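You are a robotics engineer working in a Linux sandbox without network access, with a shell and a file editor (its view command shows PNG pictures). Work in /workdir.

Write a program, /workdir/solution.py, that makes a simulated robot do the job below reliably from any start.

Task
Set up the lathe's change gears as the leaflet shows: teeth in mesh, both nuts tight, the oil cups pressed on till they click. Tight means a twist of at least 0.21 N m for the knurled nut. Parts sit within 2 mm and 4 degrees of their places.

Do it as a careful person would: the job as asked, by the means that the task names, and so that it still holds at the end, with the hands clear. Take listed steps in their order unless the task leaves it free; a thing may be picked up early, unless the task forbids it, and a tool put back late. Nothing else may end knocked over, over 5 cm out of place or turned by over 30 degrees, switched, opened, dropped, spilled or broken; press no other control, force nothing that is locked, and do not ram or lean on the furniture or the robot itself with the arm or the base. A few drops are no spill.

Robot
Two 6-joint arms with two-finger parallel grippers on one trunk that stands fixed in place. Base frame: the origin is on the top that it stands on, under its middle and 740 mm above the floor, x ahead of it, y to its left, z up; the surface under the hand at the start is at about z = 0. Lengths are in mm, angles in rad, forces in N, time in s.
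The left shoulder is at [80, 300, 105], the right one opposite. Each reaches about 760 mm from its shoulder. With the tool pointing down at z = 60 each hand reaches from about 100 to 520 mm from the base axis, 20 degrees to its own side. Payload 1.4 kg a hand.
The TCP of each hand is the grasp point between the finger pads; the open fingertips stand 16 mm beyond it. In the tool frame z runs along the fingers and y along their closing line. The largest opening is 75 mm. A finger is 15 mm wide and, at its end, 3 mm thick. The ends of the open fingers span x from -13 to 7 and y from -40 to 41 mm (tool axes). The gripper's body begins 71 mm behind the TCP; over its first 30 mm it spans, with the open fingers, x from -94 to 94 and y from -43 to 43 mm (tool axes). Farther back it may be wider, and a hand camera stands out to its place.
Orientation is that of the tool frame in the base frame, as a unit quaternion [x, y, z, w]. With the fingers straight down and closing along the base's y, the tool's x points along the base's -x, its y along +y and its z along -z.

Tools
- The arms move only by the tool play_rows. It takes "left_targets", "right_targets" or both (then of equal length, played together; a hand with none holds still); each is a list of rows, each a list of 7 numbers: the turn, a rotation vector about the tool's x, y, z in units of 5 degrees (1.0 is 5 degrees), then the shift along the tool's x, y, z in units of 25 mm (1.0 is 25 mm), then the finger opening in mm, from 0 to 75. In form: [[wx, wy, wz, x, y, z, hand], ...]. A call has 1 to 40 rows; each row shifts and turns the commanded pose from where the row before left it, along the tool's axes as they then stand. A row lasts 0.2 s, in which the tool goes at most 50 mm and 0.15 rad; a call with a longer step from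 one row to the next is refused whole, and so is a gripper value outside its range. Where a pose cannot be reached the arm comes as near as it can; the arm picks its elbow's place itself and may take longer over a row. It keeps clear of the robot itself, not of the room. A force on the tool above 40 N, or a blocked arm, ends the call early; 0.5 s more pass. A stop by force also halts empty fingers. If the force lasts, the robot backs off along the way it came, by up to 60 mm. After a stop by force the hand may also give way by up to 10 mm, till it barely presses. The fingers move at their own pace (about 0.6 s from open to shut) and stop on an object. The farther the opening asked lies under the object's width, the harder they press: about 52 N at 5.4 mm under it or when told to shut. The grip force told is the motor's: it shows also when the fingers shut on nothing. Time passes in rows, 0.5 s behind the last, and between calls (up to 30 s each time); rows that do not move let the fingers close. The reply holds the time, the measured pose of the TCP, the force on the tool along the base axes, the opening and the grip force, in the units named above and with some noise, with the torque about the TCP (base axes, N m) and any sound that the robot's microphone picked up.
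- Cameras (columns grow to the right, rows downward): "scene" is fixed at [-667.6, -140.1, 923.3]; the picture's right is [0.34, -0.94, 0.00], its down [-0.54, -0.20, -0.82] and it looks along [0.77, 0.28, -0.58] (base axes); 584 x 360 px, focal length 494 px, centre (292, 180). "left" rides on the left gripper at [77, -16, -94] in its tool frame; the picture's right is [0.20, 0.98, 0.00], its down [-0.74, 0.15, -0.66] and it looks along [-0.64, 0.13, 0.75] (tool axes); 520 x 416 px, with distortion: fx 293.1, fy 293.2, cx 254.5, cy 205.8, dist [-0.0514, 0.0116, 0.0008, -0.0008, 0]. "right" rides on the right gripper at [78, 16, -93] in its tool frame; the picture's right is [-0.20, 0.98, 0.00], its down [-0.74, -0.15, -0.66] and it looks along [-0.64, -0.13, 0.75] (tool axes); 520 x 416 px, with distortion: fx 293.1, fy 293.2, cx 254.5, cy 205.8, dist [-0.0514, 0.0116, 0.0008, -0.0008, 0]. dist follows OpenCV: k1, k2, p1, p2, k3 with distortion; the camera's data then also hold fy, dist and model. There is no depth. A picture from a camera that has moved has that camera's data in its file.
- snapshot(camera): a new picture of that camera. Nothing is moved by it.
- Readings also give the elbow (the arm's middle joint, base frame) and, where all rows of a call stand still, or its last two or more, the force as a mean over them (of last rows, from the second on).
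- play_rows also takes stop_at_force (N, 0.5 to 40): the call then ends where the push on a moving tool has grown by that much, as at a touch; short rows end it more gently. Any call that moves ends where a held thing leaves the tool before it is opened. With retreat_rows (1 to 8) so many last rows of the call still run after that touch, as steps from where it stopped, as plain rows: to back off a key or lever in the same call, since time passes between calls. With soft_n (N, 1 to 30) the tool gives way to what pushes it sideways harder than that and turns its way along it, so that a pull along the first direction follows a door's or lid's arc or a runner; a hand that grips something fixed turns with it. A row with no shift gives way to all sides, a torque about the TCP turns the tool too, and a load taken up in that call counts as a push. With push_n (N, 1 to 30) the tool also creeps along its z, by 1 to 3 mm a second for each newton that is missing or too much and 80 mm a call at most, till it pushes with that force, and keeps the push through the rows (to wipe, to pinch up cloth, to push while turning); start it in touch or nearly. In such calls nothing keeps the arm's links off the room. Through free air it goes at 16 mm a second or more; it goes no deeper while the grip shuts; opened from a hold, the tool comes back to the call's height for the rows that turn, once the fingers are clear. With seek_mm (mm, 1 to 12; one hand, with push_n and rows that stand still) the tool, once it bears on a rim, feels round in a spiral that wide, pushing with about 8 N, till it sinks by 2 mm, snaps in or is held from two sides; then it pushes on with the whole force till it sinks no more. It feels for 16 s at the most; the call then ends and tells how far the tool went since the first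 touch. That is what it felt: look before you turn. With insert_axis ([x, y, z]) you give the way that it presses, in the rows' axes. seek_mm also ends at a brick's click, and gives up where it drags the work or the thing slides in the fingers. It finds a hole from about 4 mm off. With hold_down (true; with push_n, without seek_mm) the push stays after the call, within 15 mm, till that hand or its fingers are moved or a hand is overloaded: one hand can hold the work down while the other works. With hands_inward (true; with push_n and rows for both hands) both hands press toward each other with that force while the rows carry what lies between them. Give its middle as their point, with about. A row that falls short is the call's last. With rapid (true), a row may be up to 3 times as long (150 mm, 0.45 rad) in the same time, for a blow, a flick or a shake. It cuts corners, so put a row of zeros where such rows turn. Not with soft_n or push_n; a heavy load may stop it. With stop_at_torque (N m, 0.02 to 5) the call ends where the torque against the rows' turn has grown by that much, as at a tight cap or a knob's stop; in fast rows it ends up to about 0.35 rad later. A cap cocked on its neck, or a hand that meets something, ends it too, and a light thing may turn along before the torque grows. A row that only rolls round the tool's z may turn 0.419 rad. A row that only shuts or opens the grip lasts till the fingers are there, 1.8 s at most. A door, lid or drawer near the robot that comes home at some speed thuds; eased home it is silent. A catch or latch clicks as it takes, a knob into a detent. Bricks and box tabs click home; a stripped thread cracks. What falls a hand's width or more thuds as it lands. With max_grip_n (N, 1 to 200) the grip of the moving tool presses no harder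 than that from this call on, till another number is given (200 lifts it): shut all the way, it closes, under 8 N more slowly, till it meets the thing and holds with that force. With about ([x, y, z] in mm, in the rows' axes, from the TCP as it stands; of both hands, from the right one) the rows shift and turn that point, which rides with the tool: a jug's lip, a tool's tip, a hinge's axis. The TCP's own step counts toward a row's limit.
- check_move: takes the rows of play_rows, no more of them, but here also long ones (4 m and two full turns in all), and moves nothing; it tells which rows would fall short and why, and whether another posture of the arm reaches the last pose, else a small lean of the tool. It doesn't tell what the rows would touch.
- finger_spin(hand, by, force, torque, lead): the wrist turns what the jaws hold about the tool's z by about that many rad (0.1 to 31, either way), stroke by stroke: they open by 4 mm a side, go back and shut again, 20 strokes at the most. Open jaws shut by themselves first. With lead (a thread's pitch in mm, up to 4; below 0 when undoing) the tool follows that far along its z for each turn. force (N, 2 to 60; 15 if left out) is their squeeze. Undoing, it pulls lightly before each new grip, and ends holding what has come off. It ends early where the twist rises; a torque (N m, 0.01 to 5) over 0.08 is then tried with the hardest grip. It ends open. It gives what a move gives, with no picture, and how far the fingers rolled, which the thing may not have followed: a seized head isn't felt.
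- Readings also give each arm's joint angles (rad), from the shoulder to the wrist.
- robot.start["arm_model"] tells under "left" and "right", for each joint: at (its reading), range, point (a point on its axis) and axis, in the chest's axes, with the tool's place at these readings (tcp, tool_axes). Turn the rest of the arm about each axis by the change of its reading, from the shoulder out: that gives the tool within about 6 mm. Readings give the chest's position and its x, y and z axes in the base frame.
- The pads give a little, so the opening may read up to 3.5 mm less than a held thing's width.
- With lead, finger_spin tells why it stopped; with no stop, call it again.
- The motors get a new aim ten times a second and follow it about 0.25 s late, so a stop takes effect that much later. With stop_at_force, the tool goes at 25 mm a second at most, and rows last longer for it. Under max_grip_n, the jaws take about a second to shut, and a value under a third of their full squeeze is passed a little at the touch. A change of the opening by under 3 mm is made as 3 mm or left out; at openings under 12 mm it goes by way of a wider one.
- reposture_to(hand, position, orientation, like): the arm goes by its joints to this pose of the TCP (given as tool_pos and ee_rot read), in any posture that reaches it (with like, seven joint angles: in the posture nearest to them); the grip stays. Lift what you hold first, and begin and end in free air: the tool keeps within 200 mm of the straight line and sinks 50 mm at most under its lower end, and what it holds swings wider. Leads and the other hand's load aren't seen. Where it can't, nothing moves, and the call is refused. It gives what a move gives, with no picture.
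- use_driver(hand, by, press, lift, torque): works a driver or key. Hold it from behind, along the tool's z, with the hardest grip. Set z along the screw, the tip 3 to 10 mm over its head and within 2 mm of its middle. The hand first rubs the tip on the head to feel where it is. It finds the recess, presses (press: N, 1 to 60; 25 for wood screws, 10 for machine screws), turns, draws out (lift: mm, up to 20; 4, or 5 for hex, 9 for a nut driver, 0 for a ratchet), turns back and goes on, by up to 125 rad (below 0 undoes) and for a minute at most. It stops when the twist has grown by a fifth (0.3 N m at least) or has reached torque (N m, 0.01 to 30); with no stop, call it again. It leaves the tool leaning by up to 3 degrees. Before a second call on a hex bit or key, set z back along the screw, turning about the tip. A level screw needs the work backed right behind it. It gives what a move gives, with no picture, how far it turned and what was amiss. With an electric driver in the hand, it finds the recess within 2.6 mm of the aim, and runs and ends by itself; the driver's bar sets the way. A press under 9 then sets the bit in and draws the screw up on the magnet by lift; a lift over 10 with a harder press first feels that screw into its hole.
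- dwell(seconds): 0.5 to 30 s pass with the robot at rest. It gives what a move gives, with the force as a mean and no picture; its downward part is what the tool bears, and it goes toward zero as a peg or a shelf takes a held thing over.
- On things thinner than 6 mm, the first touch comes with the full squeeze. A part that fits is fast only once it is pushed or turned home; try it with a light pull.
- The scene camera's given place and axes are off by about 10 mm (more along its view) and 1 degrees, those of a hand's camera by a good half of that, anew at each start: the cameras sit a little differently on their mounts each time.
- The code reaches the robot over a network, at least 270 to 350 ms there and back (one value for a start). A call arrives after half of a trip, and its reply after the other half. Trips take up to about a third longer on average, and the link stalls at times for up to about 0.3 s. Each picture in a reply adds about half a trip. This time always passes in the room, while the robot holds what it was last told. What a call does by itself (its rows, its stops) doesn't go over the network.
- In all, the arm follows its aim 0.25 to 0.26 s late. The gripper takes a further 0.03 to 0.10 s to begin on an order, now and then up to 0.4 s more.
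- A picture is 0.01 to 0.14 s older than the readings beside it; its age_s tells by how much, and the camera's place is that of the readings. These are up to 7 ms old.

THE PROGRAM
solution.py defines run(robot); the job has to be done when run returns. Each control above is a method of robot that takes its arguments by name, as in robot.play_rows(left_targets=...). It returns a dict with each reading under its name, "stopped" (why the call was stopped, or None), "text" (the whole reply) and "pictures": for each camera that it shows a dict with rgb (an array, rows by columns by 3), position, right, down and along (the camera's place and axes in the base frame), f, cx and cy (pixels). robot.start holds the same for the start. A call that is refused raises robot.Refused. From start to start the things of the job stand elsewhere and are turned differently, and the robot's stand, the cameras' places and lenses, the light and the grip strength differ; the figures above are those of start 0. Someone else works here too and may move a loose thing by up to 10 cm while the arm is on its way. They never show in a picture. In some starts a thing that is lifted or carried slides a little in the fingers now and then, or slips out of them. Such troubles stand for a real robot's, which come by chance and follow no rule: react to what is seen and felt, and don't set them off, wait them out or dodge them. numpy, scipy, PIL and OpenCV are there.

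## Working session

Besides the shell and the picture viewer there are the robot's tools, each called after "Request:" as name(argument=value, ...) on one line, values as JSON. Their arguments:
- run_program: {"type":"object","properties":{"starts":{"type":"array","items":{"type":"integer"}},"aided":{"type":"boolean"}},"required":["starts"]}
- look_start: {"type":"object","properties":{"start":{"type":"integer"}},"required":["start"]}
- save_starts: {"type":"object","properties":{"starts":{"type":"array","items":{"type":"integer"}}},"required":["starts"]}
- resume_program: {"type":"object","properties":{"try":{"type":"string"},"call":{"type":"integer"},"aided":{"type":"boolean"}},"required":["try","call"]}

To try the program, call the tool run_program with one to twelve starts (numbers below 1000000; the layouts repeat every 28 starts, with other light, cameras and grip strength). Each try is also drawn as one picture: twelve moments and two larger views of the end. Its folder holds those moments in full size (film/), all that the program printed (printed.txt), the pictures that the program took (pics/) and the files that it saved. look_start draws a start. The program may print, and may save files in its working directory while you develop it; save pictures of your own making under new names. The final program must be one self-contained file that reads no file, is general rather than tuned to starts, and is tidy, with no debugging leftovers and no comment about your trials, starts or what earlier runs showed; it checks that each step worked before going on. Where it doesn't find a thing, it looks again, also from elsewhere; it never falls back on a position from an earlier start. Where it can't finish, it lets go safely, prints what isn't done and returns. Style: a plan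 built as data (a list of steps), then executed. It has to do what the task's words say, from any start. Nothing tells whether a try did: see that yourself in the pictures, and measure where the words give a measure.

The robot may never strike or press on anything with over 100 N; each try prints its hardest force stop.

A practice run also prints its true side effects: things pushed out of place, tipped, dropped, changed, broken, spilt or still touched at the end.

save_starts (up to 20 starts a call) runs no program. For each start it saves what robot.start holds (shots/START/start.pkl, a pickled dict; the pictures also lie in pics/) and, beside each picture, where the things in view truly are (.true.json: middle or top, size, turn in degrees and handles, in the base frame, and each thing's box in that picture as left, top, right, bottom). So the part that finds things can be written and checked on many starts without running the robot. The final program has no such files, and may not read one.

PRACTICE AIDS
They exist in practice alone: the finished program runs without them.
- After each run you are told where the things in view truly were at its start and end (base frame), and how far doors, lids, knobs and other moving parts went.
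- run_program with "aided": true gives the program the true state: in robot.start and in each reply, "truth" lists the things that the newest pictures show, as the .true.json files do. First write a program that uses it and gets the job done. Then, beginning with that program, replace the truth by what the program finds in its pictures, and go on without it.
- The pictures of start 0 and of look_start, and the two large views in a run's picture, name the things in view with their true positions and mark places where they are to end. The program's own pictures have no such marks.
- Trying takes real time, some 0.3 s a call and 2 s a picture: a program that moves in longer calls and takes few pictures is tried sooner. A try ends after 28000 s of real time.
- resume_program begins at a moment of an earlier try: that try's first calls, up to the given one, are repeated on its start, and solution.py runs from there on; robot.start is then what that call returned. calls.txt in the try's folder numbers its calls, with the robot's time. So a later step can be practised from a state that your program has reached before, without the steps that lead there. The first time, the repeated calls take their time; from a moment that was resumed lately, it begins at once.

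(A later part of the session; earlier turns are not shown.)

View /workdir/view/sheet0.png

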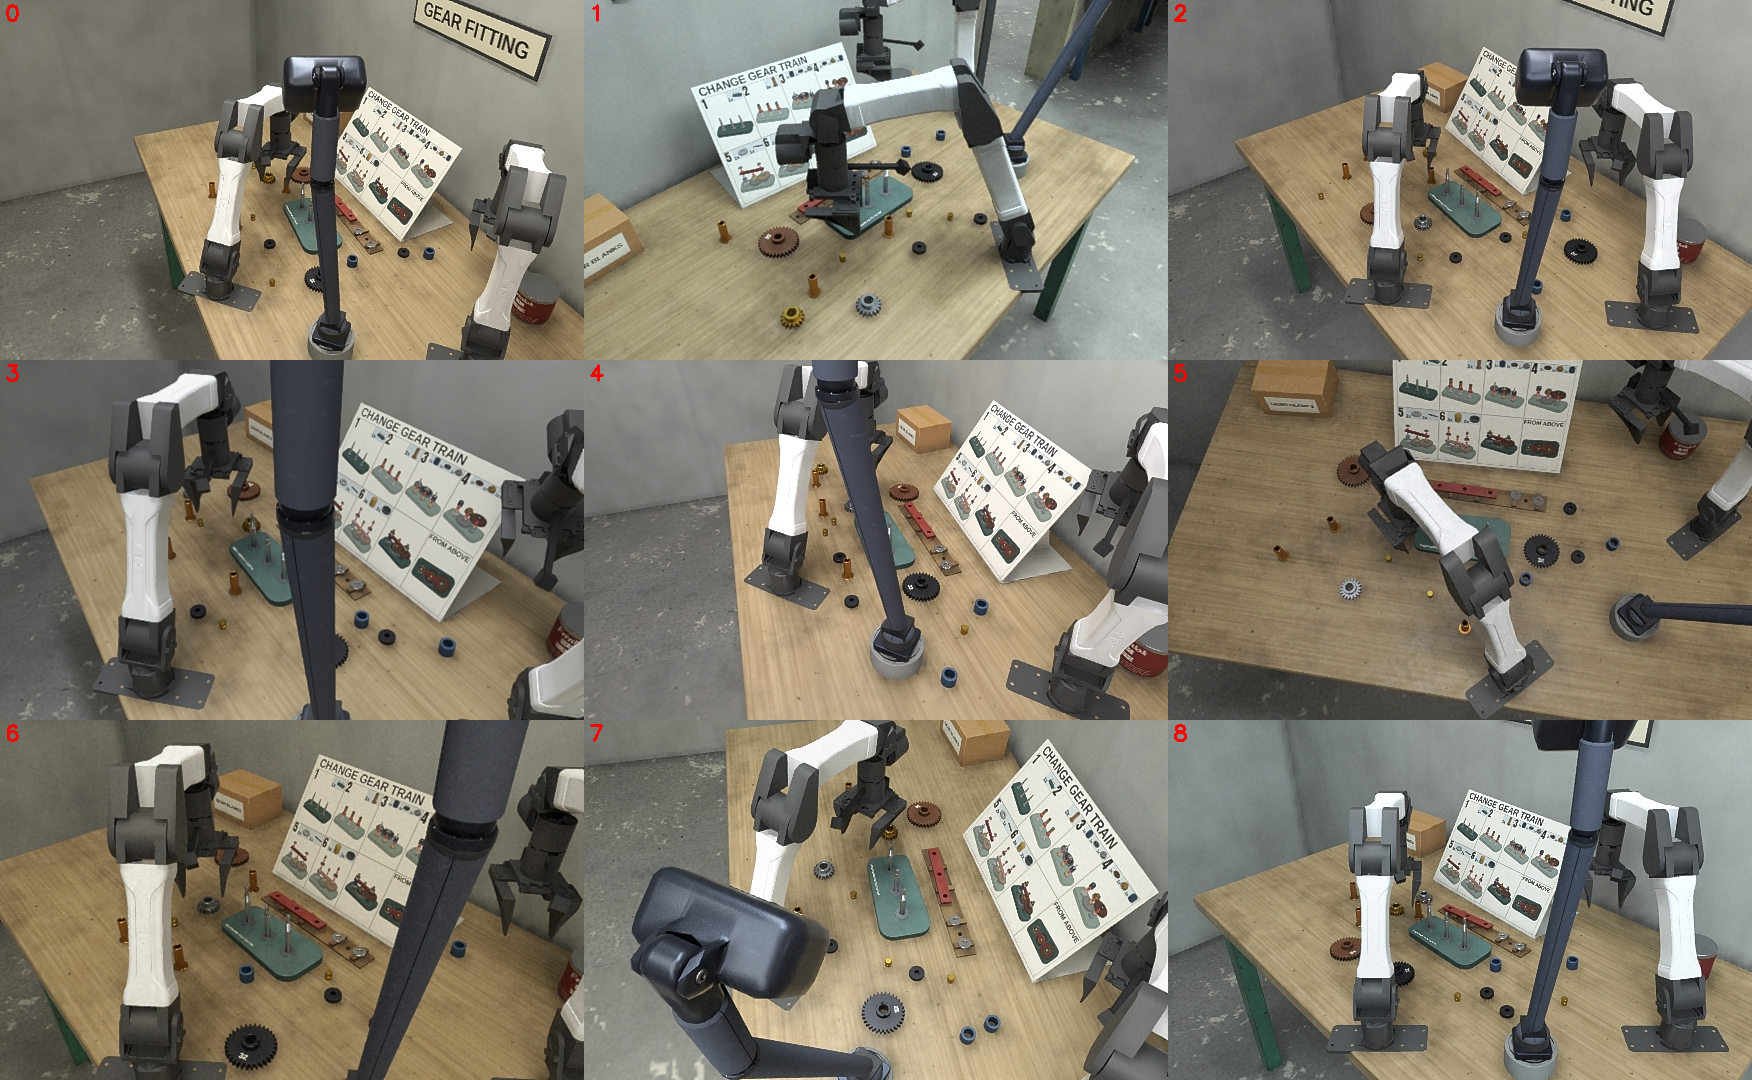

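View /workdir/view/sheet1.png

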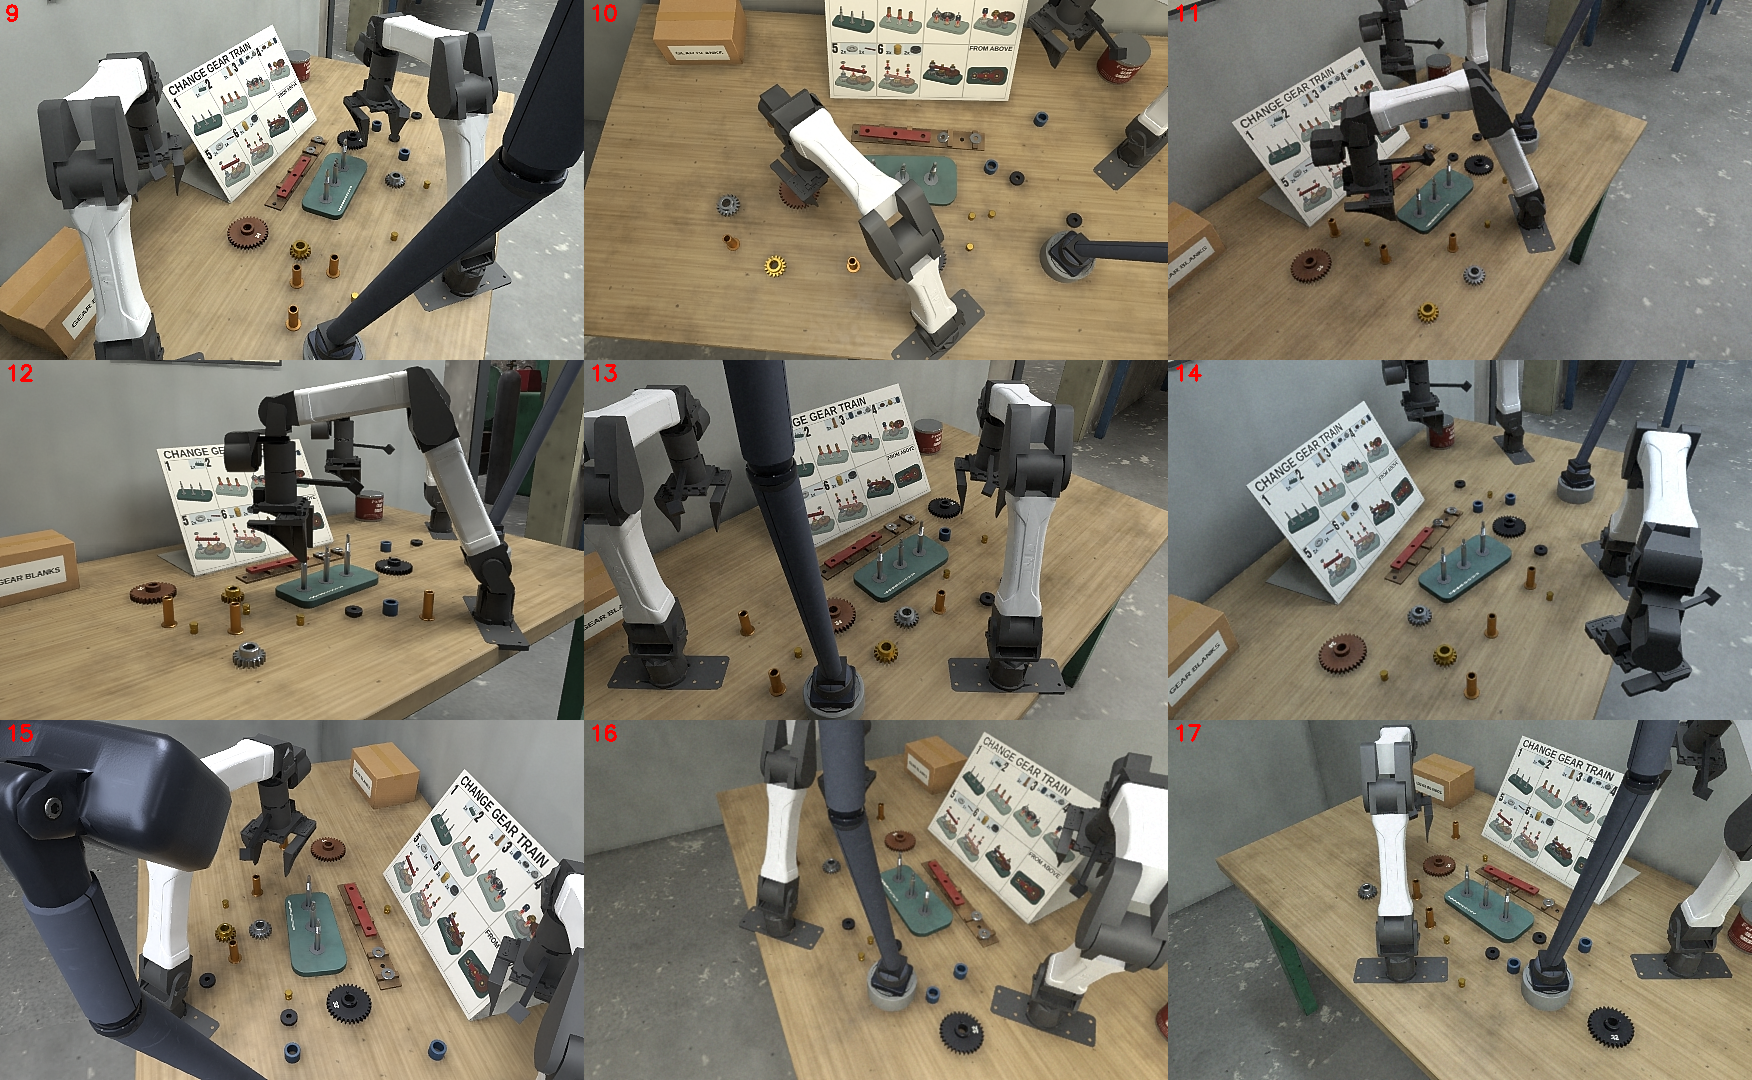

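View /workdir/view/sheet2.png

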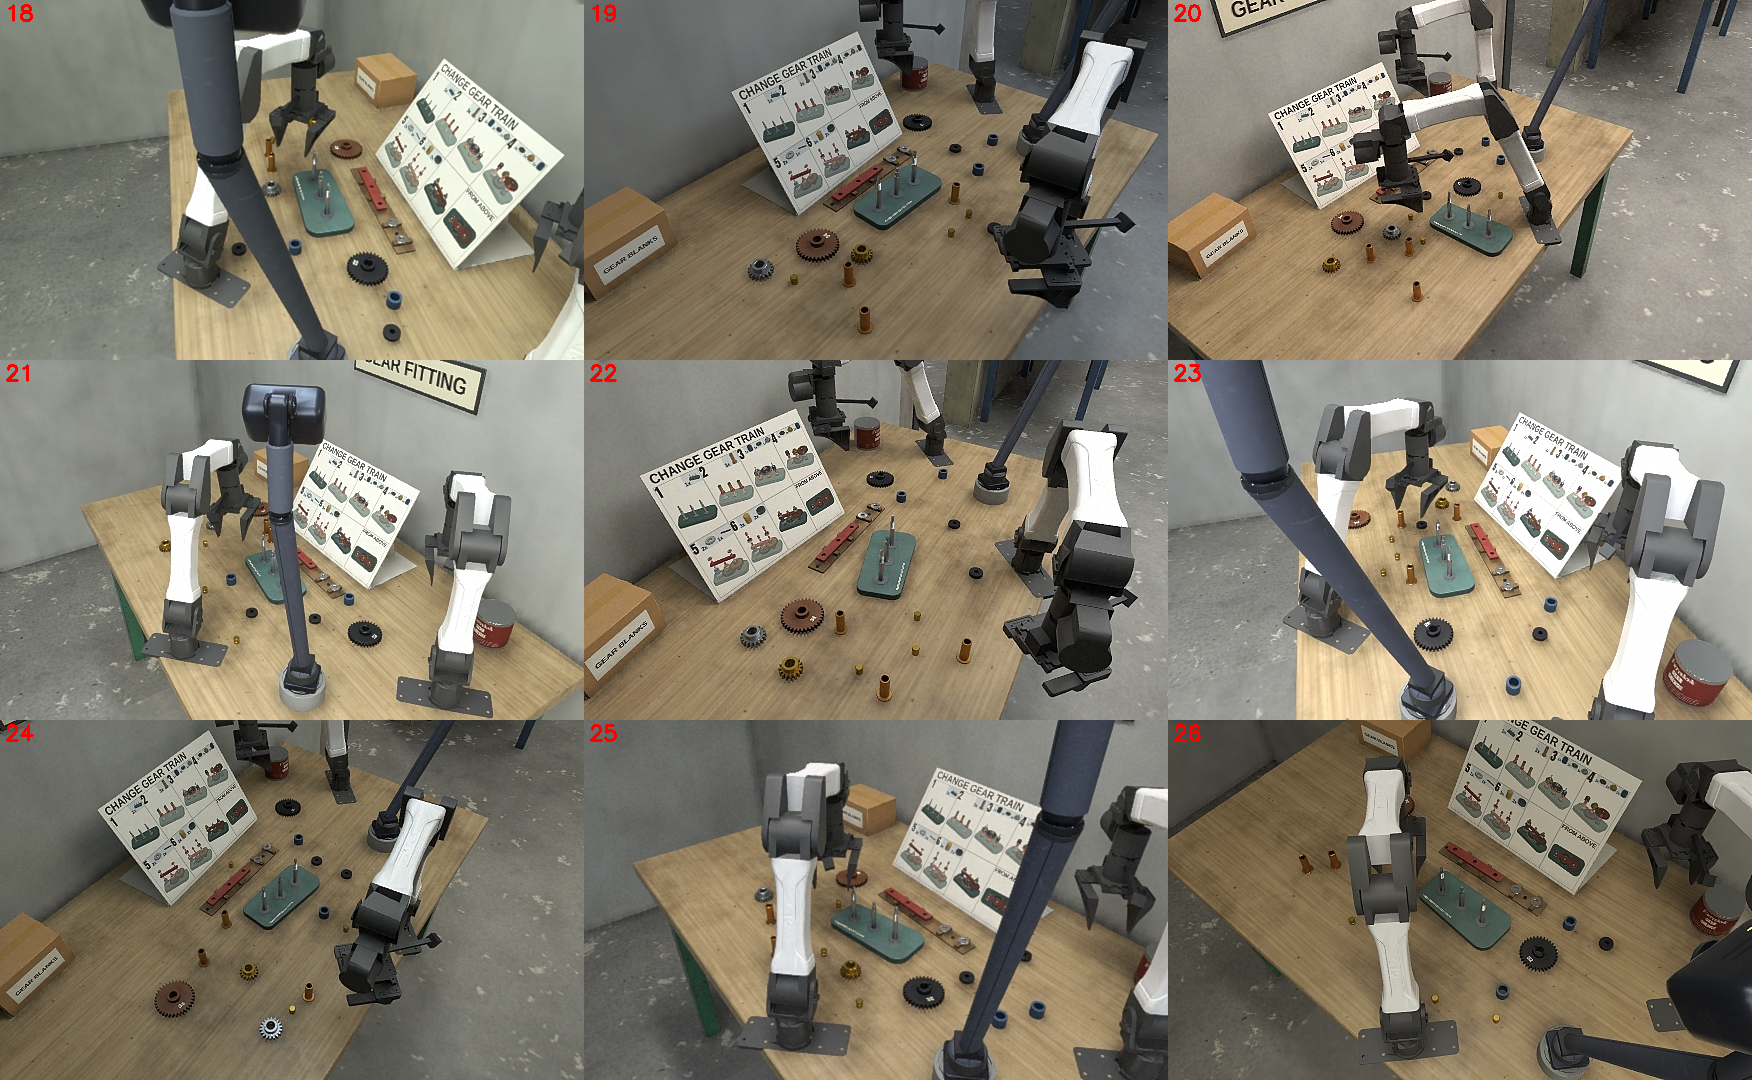

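```bash
cd /workdir; cat > summ2.py <<'E'
import pickle,numpy as np,collections,cv2
allt=pickle.load(open('allt.pkl','rb'))
by=collections.defaultdict(list)
for s,th in allt.items():
    p=[x for k,x in th.items() if k[0]=='gear plate'][0]
    sh=np.array([60,300 if p['centre'][1]>0 else -300])
    rr=sorted([(round(float(np.linalg.norm(np.array(x['centre'][:2])-sh))),k[0][:9],x['centre'][:2]) for k,x in th.items() if 'tin' not in k[0]])
    cs=[(np.array(x['centre'][:2]),x['size'][0]/2,k[0]) for k,x in th.items() if k[0] not in('gear plate','tie bar','thick washer')]
    gap=min((np.linalg.norm(a[0]-b[0])-a[1]-b[1],a[2],b[2]) for i,a in enumerate(cs) for b in cs[:i])
    print(s,rr[0],rr[-2:],np.round(gap[0]),gap[1:])
    for k,x in th.items(): by[k[0]].append(x['size']+x['foot_top_z']+[x['tilt']])
for k,v in by.items(): print(k,np.min(v,0),np.max(v,0))
col={'flanged bushing':(0,128,255),'small steel gear':(180,180,180),'large iron gear':(0,0,0),'small brass gear':(0,200,220),'large fiber gear':(40,60,130),'spacer':(255,80,0),'tie bar':(0,0,255),'thick washer':(120,120,120),'knurled nut':(60,60,60),'oil cup':(0,255,0),'gear plate':(100,140,0)}
ims=[]
for s in range(28):
    im=np.full((300,260,3),255,np.uint8)
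    T=lambda p:(int(130-p[1]/5),int(220-p[0]/5))
    for y in(300,-300): cv2.circle(im,T((60,y)),10,(200,200,200),-1)
    cv2.circle(im,T((0,0)),8,(200,200,200),-1)
    for k,x in allt[s].items():
        if k[0] not in col: continue
        if k[0] in('gear plate','tie bar'):
            a=np.radians(x['yaw']);u=np.array([np.cos(a),np.sin(a)]);v=np.array([-u[1],u[0]]);c=np.array(x['centre'][:2])
            cv2.fillPoly(im,[np.array([T(c+i*u*x['size'][0]/2+j*v*x['size'][1]/2) for i,j in((1,1),(1,-1),(-1,-1),(-1,1))])],col[k[0]])
        else: cv2.circle(im,T(x['centre']),max(2,int(x['size'][0]/10)),col[k[0]],-1)
    cv2.putText(im,str(s),(5,20),0,0.7,(0,0,255),2); cv2.rectangle(im,(0,50),(259,250),(0,0,0))
    ims.append(np.vstack([im[:25],im[50:251]]))
cv2.imwrite('view/lay.png',np.vstack([np.hstack(ims[i:i+7]) for i in range(0,28,7)]))
E
python3 summ2.py
```

```text
0 (130, 'oil cup', [124.0, 187.0]) [(552, 'small ste', [564.0, 524.0]), (557, 'spacer', [371.0, -162.0])] 34.0 ('flanged bushing', 'oil cup')
1 (114, 'knurled n', [116.0, 201.0]) [(518, 'large fib', [576.0, 257.0]), (641, 'flanged b', [698.0, 240.0])] 35.0 ('small brass gear', 'flanged bushing')
2 (188, 'knurled n', [180.0, 155.0]) [(539, 'flanged b', [569.0, 478.0]), (555, 'small bra', [615.0, 286.0])] 66.0 ('large fiber gear', 'small steel gear')
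3 (163, 'knurled n', [222.0, 281.0]) [(583, 'small ste', [624.0, 449.0]), (605, 'large fib', [665.0, 320.0])] 30.0 ('knurled nut', 'spacer')
4 (142, 'flanged b', [150.0, 190.0]) [(483, 'large fib', [535.0, 211.0]), (523, 'small bra', [539.0, 509.0])] 30.0 ('knurled nut', 'flanged bushing')
5 (147, 'flanged b', [206.0, 315.0]) [(595, 'flanged b', [595.0, 560.0]), (632, 'large fib', [692.0, 304.0])] 27.0 ('knurled nut', 'large iron gear')
6 (147, 'large iro', [124.0, 168.0]) [(600, 'spacer', [377.0, -210.0]), (650, 'large fib', [710.0, 297.0])] 33.0 ('oil cup', 'oil cup')
7 (144, 'flanged b', [203.0, 314.0]) [(546, 'flanged b', [584.0, 455.0]), (584, 'large fib', [642.0, 258.0])] 26.0 ('spacer', 'spacer')
8 (193, 'large iro', [252.0, 285.0]) [(538, 'small ste', [595.0, 242.0]), (567, 'flanged b', [607.0, 451.0])] 32.0 ('small brass gear', 'flanged bushing')
9 (248, 'flanged b', [165.0, -75.0]) [(538, 'spacer', [588.0, -403.0]), (594, 'knurled n', [600.0, -548.0])] 40.0 ('small brass gear', 'flanged bushing')
10 (152, 'large iro', [188.0, 218.0]) [(537, 'spacer', [254.0, -201.0]), (596, 'flanged b', [655.0, 272.0])] 33.0 ('knurled nut', 'spacer')
11 (113, 'oil cup', [173.0, 301.0]) [(502, 'spacer', [208.0, -180.0]), (539, 'large fib', [596.0, 352.0])] 24.0 ('knurled nut', 'large iron gear')
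12 (118, 'flanged b', [177.0, 315.0]) [(576, 'flanged b', [626.0, 405.0]), (644, 'large fib', [704.0, 286.0])] 36.0 ('oil cup', 'flanged bushing')
13 (176, 'knurled n', [236.0, -299.0]) [(492, 'flanged b', [154.0, 183.0]), (510, 'large iro', [567.0, -246.0])] 36.0 ('small steel gear', 'flanged bushing')
14 (170, 'knurled n', [197.0, 199.0]) [(569, 'oil cup', [614.0, 430.0]), (621, 'large fib', [679.0, 353.0])] 48.0 ('oil cup', 'large fiber gear')
15 (95, 'knurled n', [153.0, 281.0]) [(542, 'flanged b', [594.0, 391.0]), (579, 'large fib', [639.0, 286.0])] 28.0 ('small brass gear', 'small steel gear')
16 (159, 'knurled n', [121.0, 153.0]) [(473, 'thick was', [205.0, -150.0]), (493, 'flanged b', [549.0, 238.0])] 27.0 ('small brass gear', 'flanged bushing')
17 (136, 'oil cup', [17.0, 171.0]) [(450, 'small bra', [507.0, 348.0]), (521, 'flanged b', [567.0, 181.0])] 29.0 ('knurled nut', 'spacer')
18 (94, 'knurled n', [151.0, 276.0]) [(551, 'large fib', [609.0, 250.0]), (624, 'small bra', [677.0, 390.0])] 36.0 ('spacer', 'large iron gear')
19 (136, 'knurled n', [196.0, 293.0]) [(519, 'large iro', [293.0, -164.0]), (628, 'small ste', [685.0, 363.0])] 29.0 ('large fiber gear', 'small brass gear')
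20 (136, 'oil cup', [146.0, 195.0]) [(536, 'large fib', [592.0, 233.0]), (578, 'small bra', [632.0, 385.0])] 27.0 ('oil cup', 'flanged bushing')
21 (123, 'oil cup', [109.0, 187.0]) [(546, 'small ste', [591.0, 427.0]), (665, 'large fib', [725.0, 309.0])] 20.0 ('flanged bushing', 'flanged bushing')
22 (132, 'knurled n', [192.0, 299.0]) [(594, 'small bra', [637.0, 442.0]), (642, 'small ste', [700.0, 348.0])] 29.0 ('large fiber gear', 'flanged bushing')
23 (194, 'oil cup', [253.0, 286.0]) [(544, 'small bra', [604.0, 317.0]), (655, 'small ste', [714.0, 338.0])] 32.0 ('knurled nut', 'flanged bushing')
24 (138, 'oil cup', [198.0, 306.0]) [(544, 'large iro', [260.0, -206.0]), (585, 'large fib', [631.0, 426.0])] 52.0 ('oil cup', 'spacer')
25 (189, 'small bra', [234.0, 225.0]) [(522, 'knurled n', [325.0, -150.0]), (541, 'large fib', [601.0, 281.0])] 43.0 ('knurled nut', 'large iron gear')
26 (101, 'oil cup', [140.0, 239.0]) [(510, 'flanged b', [515.0, 530.0]), (644, 'large fib', [704.0, 298.0])] 40.0 ('small steel gear', 'flanged bushing')
27 (169, 'knurled n', [171.0, 173.0]) [(566, 'oil cup', [609.0, 438.0]), (620, 'flanged b', [673.0, 390.0])] 35.0 ('oil cup', 'knurled nut')
gear plate [225. 114. 106.   0. 106.   0.] [225. 114. 106.   0. 106.   0.]
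flanged bushing [27. 27. 51.  0. 51.  0.] [27. 27. 51.  0. 51.  0.]
small steel gear [50. 49. 24.  0. 24.  0.] [50. 49. 24.  0. 24.  0.]
large iron gear [85. 85. 28.  0. 28.  0.] [85. 85. 28.  0. 28.  0.]
small brass gear [45. 45. 24.  0. 24.  0.] [45. 45. 24.  0. 24.  0.]
large fiber gear [90. 90. 24.  0. 24.  0.] [90. 90. 24.  0. 24.  0.]
spacer [27. 27. 24.  0. 24.  0.] [27. 27. 24.  0. 24.  0.]
tie bar [160.  24.   8.  15.  23.   0.] [160.  24.   8.  15.  23.   0.]
thick washer [25. 25.  4.  6. 19.  0.] [25. 25.  4. 15. 20. 23.]
knurled nut [31. 31. 14.  0. 14.  0.] [31. 31. 14.  0. 14.  0.]
oil cup [15. 15. 18.  0. 18.  0.] [15. 15. 18.  0. 18.  0.]
gear grease tin [87. 87. 85.  0. 85.  0.] [87. 87. 85.  0. 85.  0.]
```

View /workdir/view/lay.png

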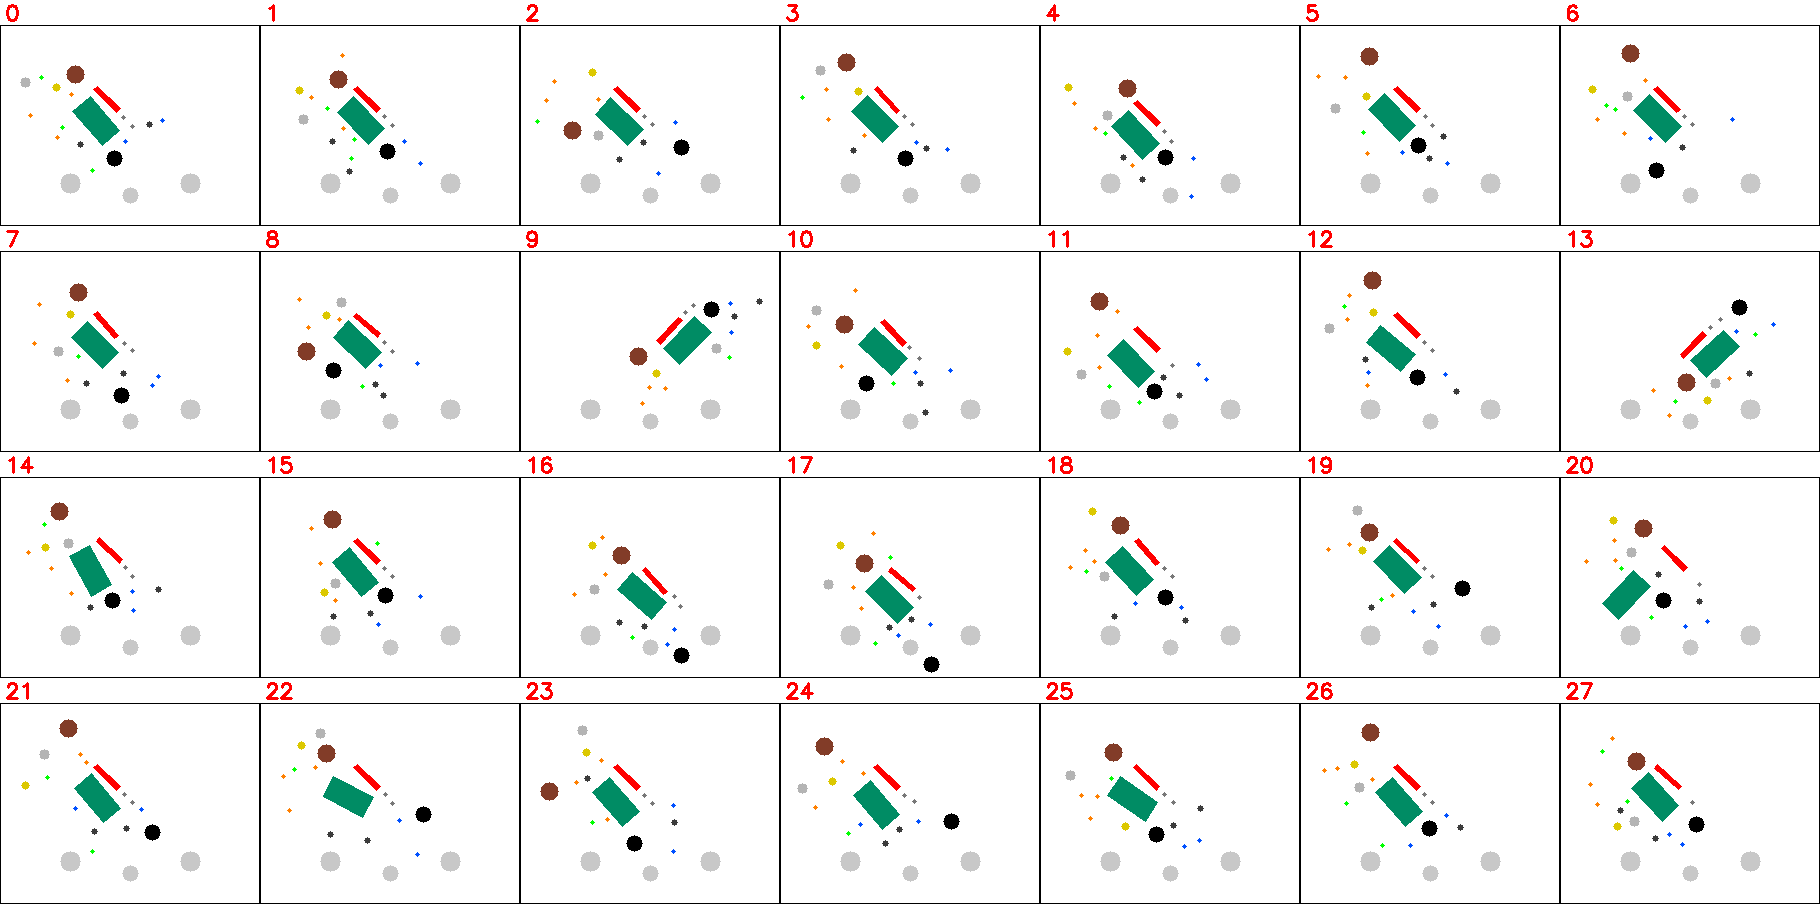

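```bash
cd /workdir; mkdir -p exp; cat > exp/base.py <<'E'
import numpy as np, cv2, pickle, time
from scipy.spatial.transform import Rotation as Rot
def rv(v): return Rot.from_rotvec(v).as_matrix()
def logr(R): return Rot.from_matrix(R).as_rotvec()
DOWN=np.diag([-1.,1.,-1.])
class Kin:
    def __init__(s,start,side):
        m=start['arm_model'][side]; c=np.array(start['chest position'])
        s.idx=[0,1,3,4,5,6]
        s.q0=np.array(m['at'])[s.idx]; s.lim=np.array(m['range'])[s.idx]
        s.pt=np.array(m['point'])[s.idx]+c; s.ax=np.array(m['axis'])[s.idx]; s.ax/=np.linalg.norm(s.ax,axis=1)[:,None]
        s.p0=np.array(m['tcp'])+c; s.R0=Rot.from_matrix(np.array(m['tool_axes']).T).as_matrix()
    def fk(s,q):
        R=np.eye(3);t=np.zeros(3);P=[];A=[]
        for i in range(6):
            P.append(R@s.pt[i]+t);A.append(R@s.ax[i])
            r=cv2.Rodrigues(s.ax[i]*(q[i]-s.q0[i]))[0]
            t=R@(s.pt[i]-r@s.pt[i])+t;R=R@r
        return R@s.p0+t,R@s.R0,np.array(P),np.array(A)
    def ik(s,p,R,q=None):
        q=s.q0.copy() if q is None else np.array(q,float)
        for k in range(60):
            pp,RR,P,A=s.fk(q)
            e=np.r_[p-pp,200*cv2.Rodrigues(R@RR.T)[0].ravel()]
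            if np.linalg.norm(e)<0.02:break
            J=np.vstack([np.cross(A,pp-P).T,200*A.T])
            dq=np.linalg.solve(J.T@J+25*np.eye(6),J.T@e)
            q=np.clip(q+dq*min(1,0.4/np.abs(dq).max()),s.lim[:,0],s.lim[:,1])
        return q,np.linalg.norm(e)
def pose(az,tilt=0,roll=0):
    """heading az (deg), fingers leaned outward by tilt, rolled about the tool's z"""
    return rv([0,0,np.radians(az)])@rv([0,-np.radians(tilt),0])@DOWN@rv([0,0,np.radians(roll)])
class Arm:
    def __init__(s,robot,side):
        s.r=robot;s.side=side;s.last=robot.start
        s.p,s.R=s.meas();s.g=75.
    def meas(s,rep=None):
        rep=rep or s.last
        return np.array(rep[s.side+'_tool_pos']),Rot.from_quat(rep[s.side+'_ee_rot']).as_matrix()
    def rows(s,p,R,g=None,step=40,ang=0.14,n=1):
        g=s.g if g is None else g
        w=logr(s.R.T@R);d=np.array(p)-s.p
        n=max(n,int(np.ceil(max(np.linalg.norm(d)/step,np.linalg.norm(w)/ang))))
        out=[]
        for i in range(n):
            out.append([float(x) for x in np.r_[w/n/np.radians(5),s.R.T@d/n/25,g]])
            s.R=s.R@rv(w/n)
        s.p=np.array(p,float);s.g=g
        return out
    def play(s,rows,**k):
        s.last=s.r.play_rows(**{s.side+'_targets':rows},**k);return s.last
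    def go(s,p,R=None,g=None,still=0,step=40,n=1,**k):
        rows=s.rows(p,s.R if R is None else R,g,step=step,n=n)
        return s.play(rows+[[0]*6+[s.g]]*still,**k)
    def show(s,tag=''):
        p,R=s.meas();l=s.last;d=s.side
        print(tag,'t',l['time'],'cmd',s.p.round(1),'dp',(p-s.p).round(1),'dR',np.degrees(logr(R@s.R.T)).round(2),'F',l[d+'_wrist_force'],'gap',l[d+'_finger_gap'],l[d+'_grasp_force'],'q',l[d+'_joint angles'],l['stopped'])
E
cat > /tmp/reach.py <<'E'
import sys; sys.path.insert(0,'/workdir/exp')
from base import *
st=pickle.load(open('/workdir/shots/0/start.pkl','rb'))
K=Kin(st,'left')
print(K.fk(np.array([0,0,np.pi/2,np.pi/2,np.pi/2,0]))[0::2])
for tilt in (-30,-15,0,10,20,30,40,50):
    print('tilt',tilt)
    for z in (10,40,80,120,150,180,220):
        ok=[r for r in range(40,760,10) if K.ik(np.array([60+r,300,z]),pose(0,tilt))[1]<0.5]
        print('  z',z,(ok[0],ok[-1]) if ok else None,end=';')
    print()
E
python3 /tmp/reach.py
```

```text
(array([280.91088525, 299.97070532, 188.47743233]), array([[ 59.9       , 300.        ,  63.9       ],
       [ 79.90099661, 299.98840609, 104.8       ],
       [ 79.88239295, 299.95905889, 368.86048321],
       [324.89820824, 299.93257796, 428.8457277 ],
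       [364.35010393, 299.99423016, 354.79605434],
       [324.84740402, 299.97286409, 319.53082722]]))
tilt -30
  z 10 (40, 300);  z 40 (40, 270);  z 80 (40, 210);  z 120 None;  z 150 None;  z 180 None;  z 220 None;
tilt -15
  z 10 (40, 390);  z 40 (40, 360);  z 80 (40, 320);  z 120 (90, 250);  z 150 None;  z 180 None;  z 220 None;
tilt 0
  z 10 (40, 460);  z 40 (40, 450);  z 80 (40, 420);  z 120 (60, 390);  z 150 (110, 340);  z 180 (220, 230);  z 220 None;
tilt 10
  z 10 (40, 510);  z 40 (40, 500);  z 80 (40, 480);  z 120 (50, 450);  z 150 (80, 420);  z 180 (120, 380);  z 220 None;
tilt 20
  z 10 (40, 550);  z 40 (40, 540);  z 80 (40, 530);  z 120 (50, 500);  z 150 (60, 490);  z 180 (90, 460);  z 220 (140, 410);
tilt 30
  z 10 (60, 600);  z 40 (40, 590);  z 80 (40, 570);  z 120 (40, 550);  z 150 (50, 530);  z 180 (70, 510);  z 220 (100, 480);
tilt 40
  z 10 (110, 640);  z 40 (90, 630);  z 80 (60, 620);  z 120 (40, 600);  z 150 (40, 580);  z 180 (50, 570);  z 220 (70, 540);
tilt 50
  z 10 (150, 680);  z 40 (140, 670);  z 80 (120, 660);  z 120 (80, 650);  z 150 (40, 630);  z 180 (40, 620);  z 220 (50, 590);
```

```bash
cd /workdir; cat exp/base.py > solution.py; cat >> solution.py <<'E'
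def run(robot):
    A=Arm(robot,'left');K=Kin(robot.start,'left');log=[]
    def at(az,r,z): return np.array([60+r*np.cos(np.radians(az)),300+r*np.sin(np.radians(az)),z])
    def snap():
        s=robot.snapshot(camera='left');log.append(s);return s
    A.show('start')
    rep=A.go(at(0,330,230),pose(0,25),still=2);A.show('up');print(rep['text']);print(rep.keys(),rep['pictures'].keys())
    for az,r,z,t,h in ((-20,330,230,25,-20),(-38,330,260,25,-40),(-27,420,300,35,-40),(-36,440,300,35,-44),(-45,440,300,35,-48),(-38,400,220,25,-45)):
        A.go(at(az,r,z),pose(h,t),still=2);A.show('look');s=snap()
    print(s['text'],s.keys())
    A.go(at(-20,330,230),pose(-20,25));A.show('a')
    for i in range(3):
        A.go(A.p,still=2);A.show('still')
    for i in range(6):
        A.go(A.p+[0,0,-1],still=2);A.show('dn')
    for i in range(6):
        A.go(A.p+[0,0,1],still=2);A.show('up')
    for i in range(6):
        A.go(A.p+[0,1,0],still=2);A.show('y')
    for i in range(6):
        A.go(A.p+[0,-1,0],still=2);A.show('-y')
    pickle.dump(log,open('log.pkl','wb'))
E
```

```text
(no output)
```

Request:
run_program(starts=[0], aided=true)

```text
start 0: the program ran to its end; ended at 56 s after 41 calls; force stops 0; side effects: none; picture: runs/004_start0/film.png
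truly, at the start (base frame, mm): gear plate middle [372.0, 169.0, 53.0], turned -139.0 degrees; flanged bushing middle [396.0, 496.0, 26.0], turned 142.0 degrees; flanged bushing middle [504.0, 295.0, 26.0], turned -13.0 degrees; small steel gear middle [564.0, 524.0, 12.0], turned 2.0 degrees; large iron gear middle [183.0, 79.0, 14.0], turned -131.0 degrees; small brass gear middle [540.0, 370.0, 12.0], turned -89.0 degrees; large fiber gear middle [603.0, 272.0, 12.0], turned 40.0 degrees; spacer middle [267.0, 21.0, 12.0], turned -115.0 degrees; spacer middle [371.0, -162.0, 12.0], turned -135.0 degrees; tie bar middle [479.0, 115.0, 19.0], turned -135.0 degrees; thick washer middle [386.0, 35.0, 17.0], turned -138.0 degrees; thick washer middle [344.0, -11.0, 17.0], turned -146.0 degrees; knurled nut middle [252.0, 247.0, 7.0], turned 160.0 degrees; knurled nut middle [352.0, -98.0, 7.0], turned -96.0 degrees; oil cup middle [124.0, 187.0, 9.0], turned 123.0 degrees; oil cup middle [339.0, 336.0, 9.0], turned -6.0 degrees
truly, at the end (base frame, mm): gear plate middle [372.0, 169.0, 53.0], turned -139.0 degrees; flanged bushing middle [504.0, 295.0, 26.0], turned -13.0 degrees; flanged bushing middle [290.0, 361.0, 26.0], turned -36.0 degrees; large iron gear middle [183.0, 79.0, 14.0], turned -131.0 degrees; small brass gear middle [540.0, 370.0, 12.0], turned -89.0 degrees; large fiber gear middle [603.0, 272.0, 12.0], turned 40.0 degrees; spacer middle [267.0, 21.0, 12.0], turned -115.0 degrees; spacer middle [371.0, -162.0, 12.0], turned -135.0 degrees; tie bar middle [479.0, 115.0, 19.0], turned -135.0 degrees; thick washer middle [386.0, 35.0, 17.0], turned -138.0 degrees; thick washer middle [344.0, -11.0, 17.0], turned -146.0 degrees; knurled nut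 middle [252.0, 247.0, 7.0], turned 160.0 degrees; knurled nut middle [352.0, -98.0, 7.0], turned -96.0 degrees; oil cup middle [124.0, 187.0, 9.0], turned 123.0 degrees; oil cup middle [339.0, 336.0, 9.0], turned -6.0 degrees; gear grease tin middle [269.0, -410.0, 43.0], turned -135.0 degrees
.019] None
up t 35.5 cmd [370.1 187.1 228. ] dp [ -7.9   9.2 -12.4] dR [ 0.33  0.79 -0.01] F [0.9, -0.2, -0.6] gap 74.9 0.1 q [0.328, 0.014, 0.0, 1.459, 1.25, 1.562, -0.019] None
up t 36.9 cmd [370.1 187.1 229. ] dp [ -7.8   9.2 -13.3] dR [ 0.33  0.79 -0.01] F [0.2, -1.0, -2.1] gap 74.9 0.0 q [0.328, 0.014, 0.0, 1.459, 1.25, 1.562, -0.019] None
up t 38.4 cmd [370.1 187.1 230. ] dp [ -8.    9.3 -14.1] dR [ 0.33  0.79 -0.01] F [-1.9, 0.1, -3.9] gap 74.9 0.0 q [0.328, 0.014, 0.0, 1.457, 1.251, 1.562, -0.019] None
y t 39.8 cmd [370.1 188.1 230. ] dp [ -8.2   8.7 -13.8] dR [ 0.33  0.79 -0.01] F [-0.4, -0.9, -2.1] gap 74.9 0.1 q [0.328, 0.012, 0.0, 1.457, 1.251, 1.562, -0.019] None
y t 41.3 cmd [370.1 189.1 230. ] dp [ -8.4   7.9 -13.7] dR [ 0.33  0.79 -0.01] F [0.4, -0.3, -3.2] gap 74.9 0.1 q [0.328, 0.012, 0.0, 1.457, 1.251, 1.562, -0.019] None
y t 42.7 cmd [370.1 190.1 230. ] dp [ -7.9   8.  -13.7] dR [0.26 0.83 0.34] F [0.1, -1.4, -1.9] gap 74.9 0.1 q [0.323, 0.012, 0.0, 1.456, 1.251, 1.562, -0.019] None
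y t 44.1 cmd [370.1 191.1 230. ] dp [ -7.5   8.2 -13.4] dR [0.37 0.81 0.36] F [0.7, -0.5, -1.2] gap 74.9 0.1 q [0.319, 0.012, 0.0, 1.456, 1.251, 1.562, -0.021] None
y t 45.7 cmd [370.1 192.1 230. ] dp [ -7.3   7.9 -13.5] dR [0.3  0.71 0.59] F [0.4, -0.4, -1.3] gap 74.9 0.0 q [0.316, 0.012, 0.0, 1.456, 1.253, 1.56, -0.021] None
y t 47.1 cmd [370.1 193.1 230. ] dp [ -6.8   7.7 -13.1] dR [0.28 0.71 0.7 ] F [0.5, -1.5, -1.6] gap 74.9 0.0 q [0.314, 0.012, 0.0, 1.456, 1.253, 1.56, -0.021] None
-y t 48.5 cmd [370.1 192.1 230. ] dp [ -6.8   8.7 -13. ] dR [0.28 0.71 0.7 ] F [0.9, -1.0, -2.1] gap 74.9 0.0 q [0.314, 0.012, 0.0, 1.456, 1.253, 1.56, -0.021] None
-y t 50.0 cmd [370.1 191.1 230. ] dp [ -6.8   9.6 -12.8] dR [0.28 0.71 0.7 ] F [-0.7, -0.4, -2.4] gap 74.9 0.2 q [0.314, 0.012, 0.0, 1.454, 1.253, 1.56, -0.021] None
-y t 51.5 cmd [370.1 190.1 230. ] dp [ -7.1  10.2 -12.8] dR [0.19 0.73 0.56] F [0.7, 0.8, -0.4] gap 74.9 0.2 q [0.316, 0.012, 0.0, 1.454, 1.253, 1.562, -0.021] None
-y t 52.9 cmd [370.1 189.1 230. ] dp [ -7.3  10.7 -12.7] dR [0.19 0.73 0.56] F [0.1, -0.5, -1.6] gap 74.9 0.0 q [0.318, 0.01, 0.0, 1.454, 1.253, 1.562, -0.019] None
-y t 54.4 cmd [370.1 188.1 230. ] dp [ -7.6  11.2 -12.5] dR [0.17 0.59 0.55] F [0.4, 0.8, -1.6] gap 74.9 0.0 q [0.319, 0.01, 0.0, 1.454, 1.253, 1.562, -0.019] None
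-y t 55.8 cmd [370.1 187.1 230. ] dp [ -7.6  12.1 -12.4] dR [0.17 0.59 0.55] F [1.3, 1.1, -0.6] gap 74.9 0.1 q [0.319, 0.01, 0.0, 1.454, 1.253, 1.562, -0.019] None
```

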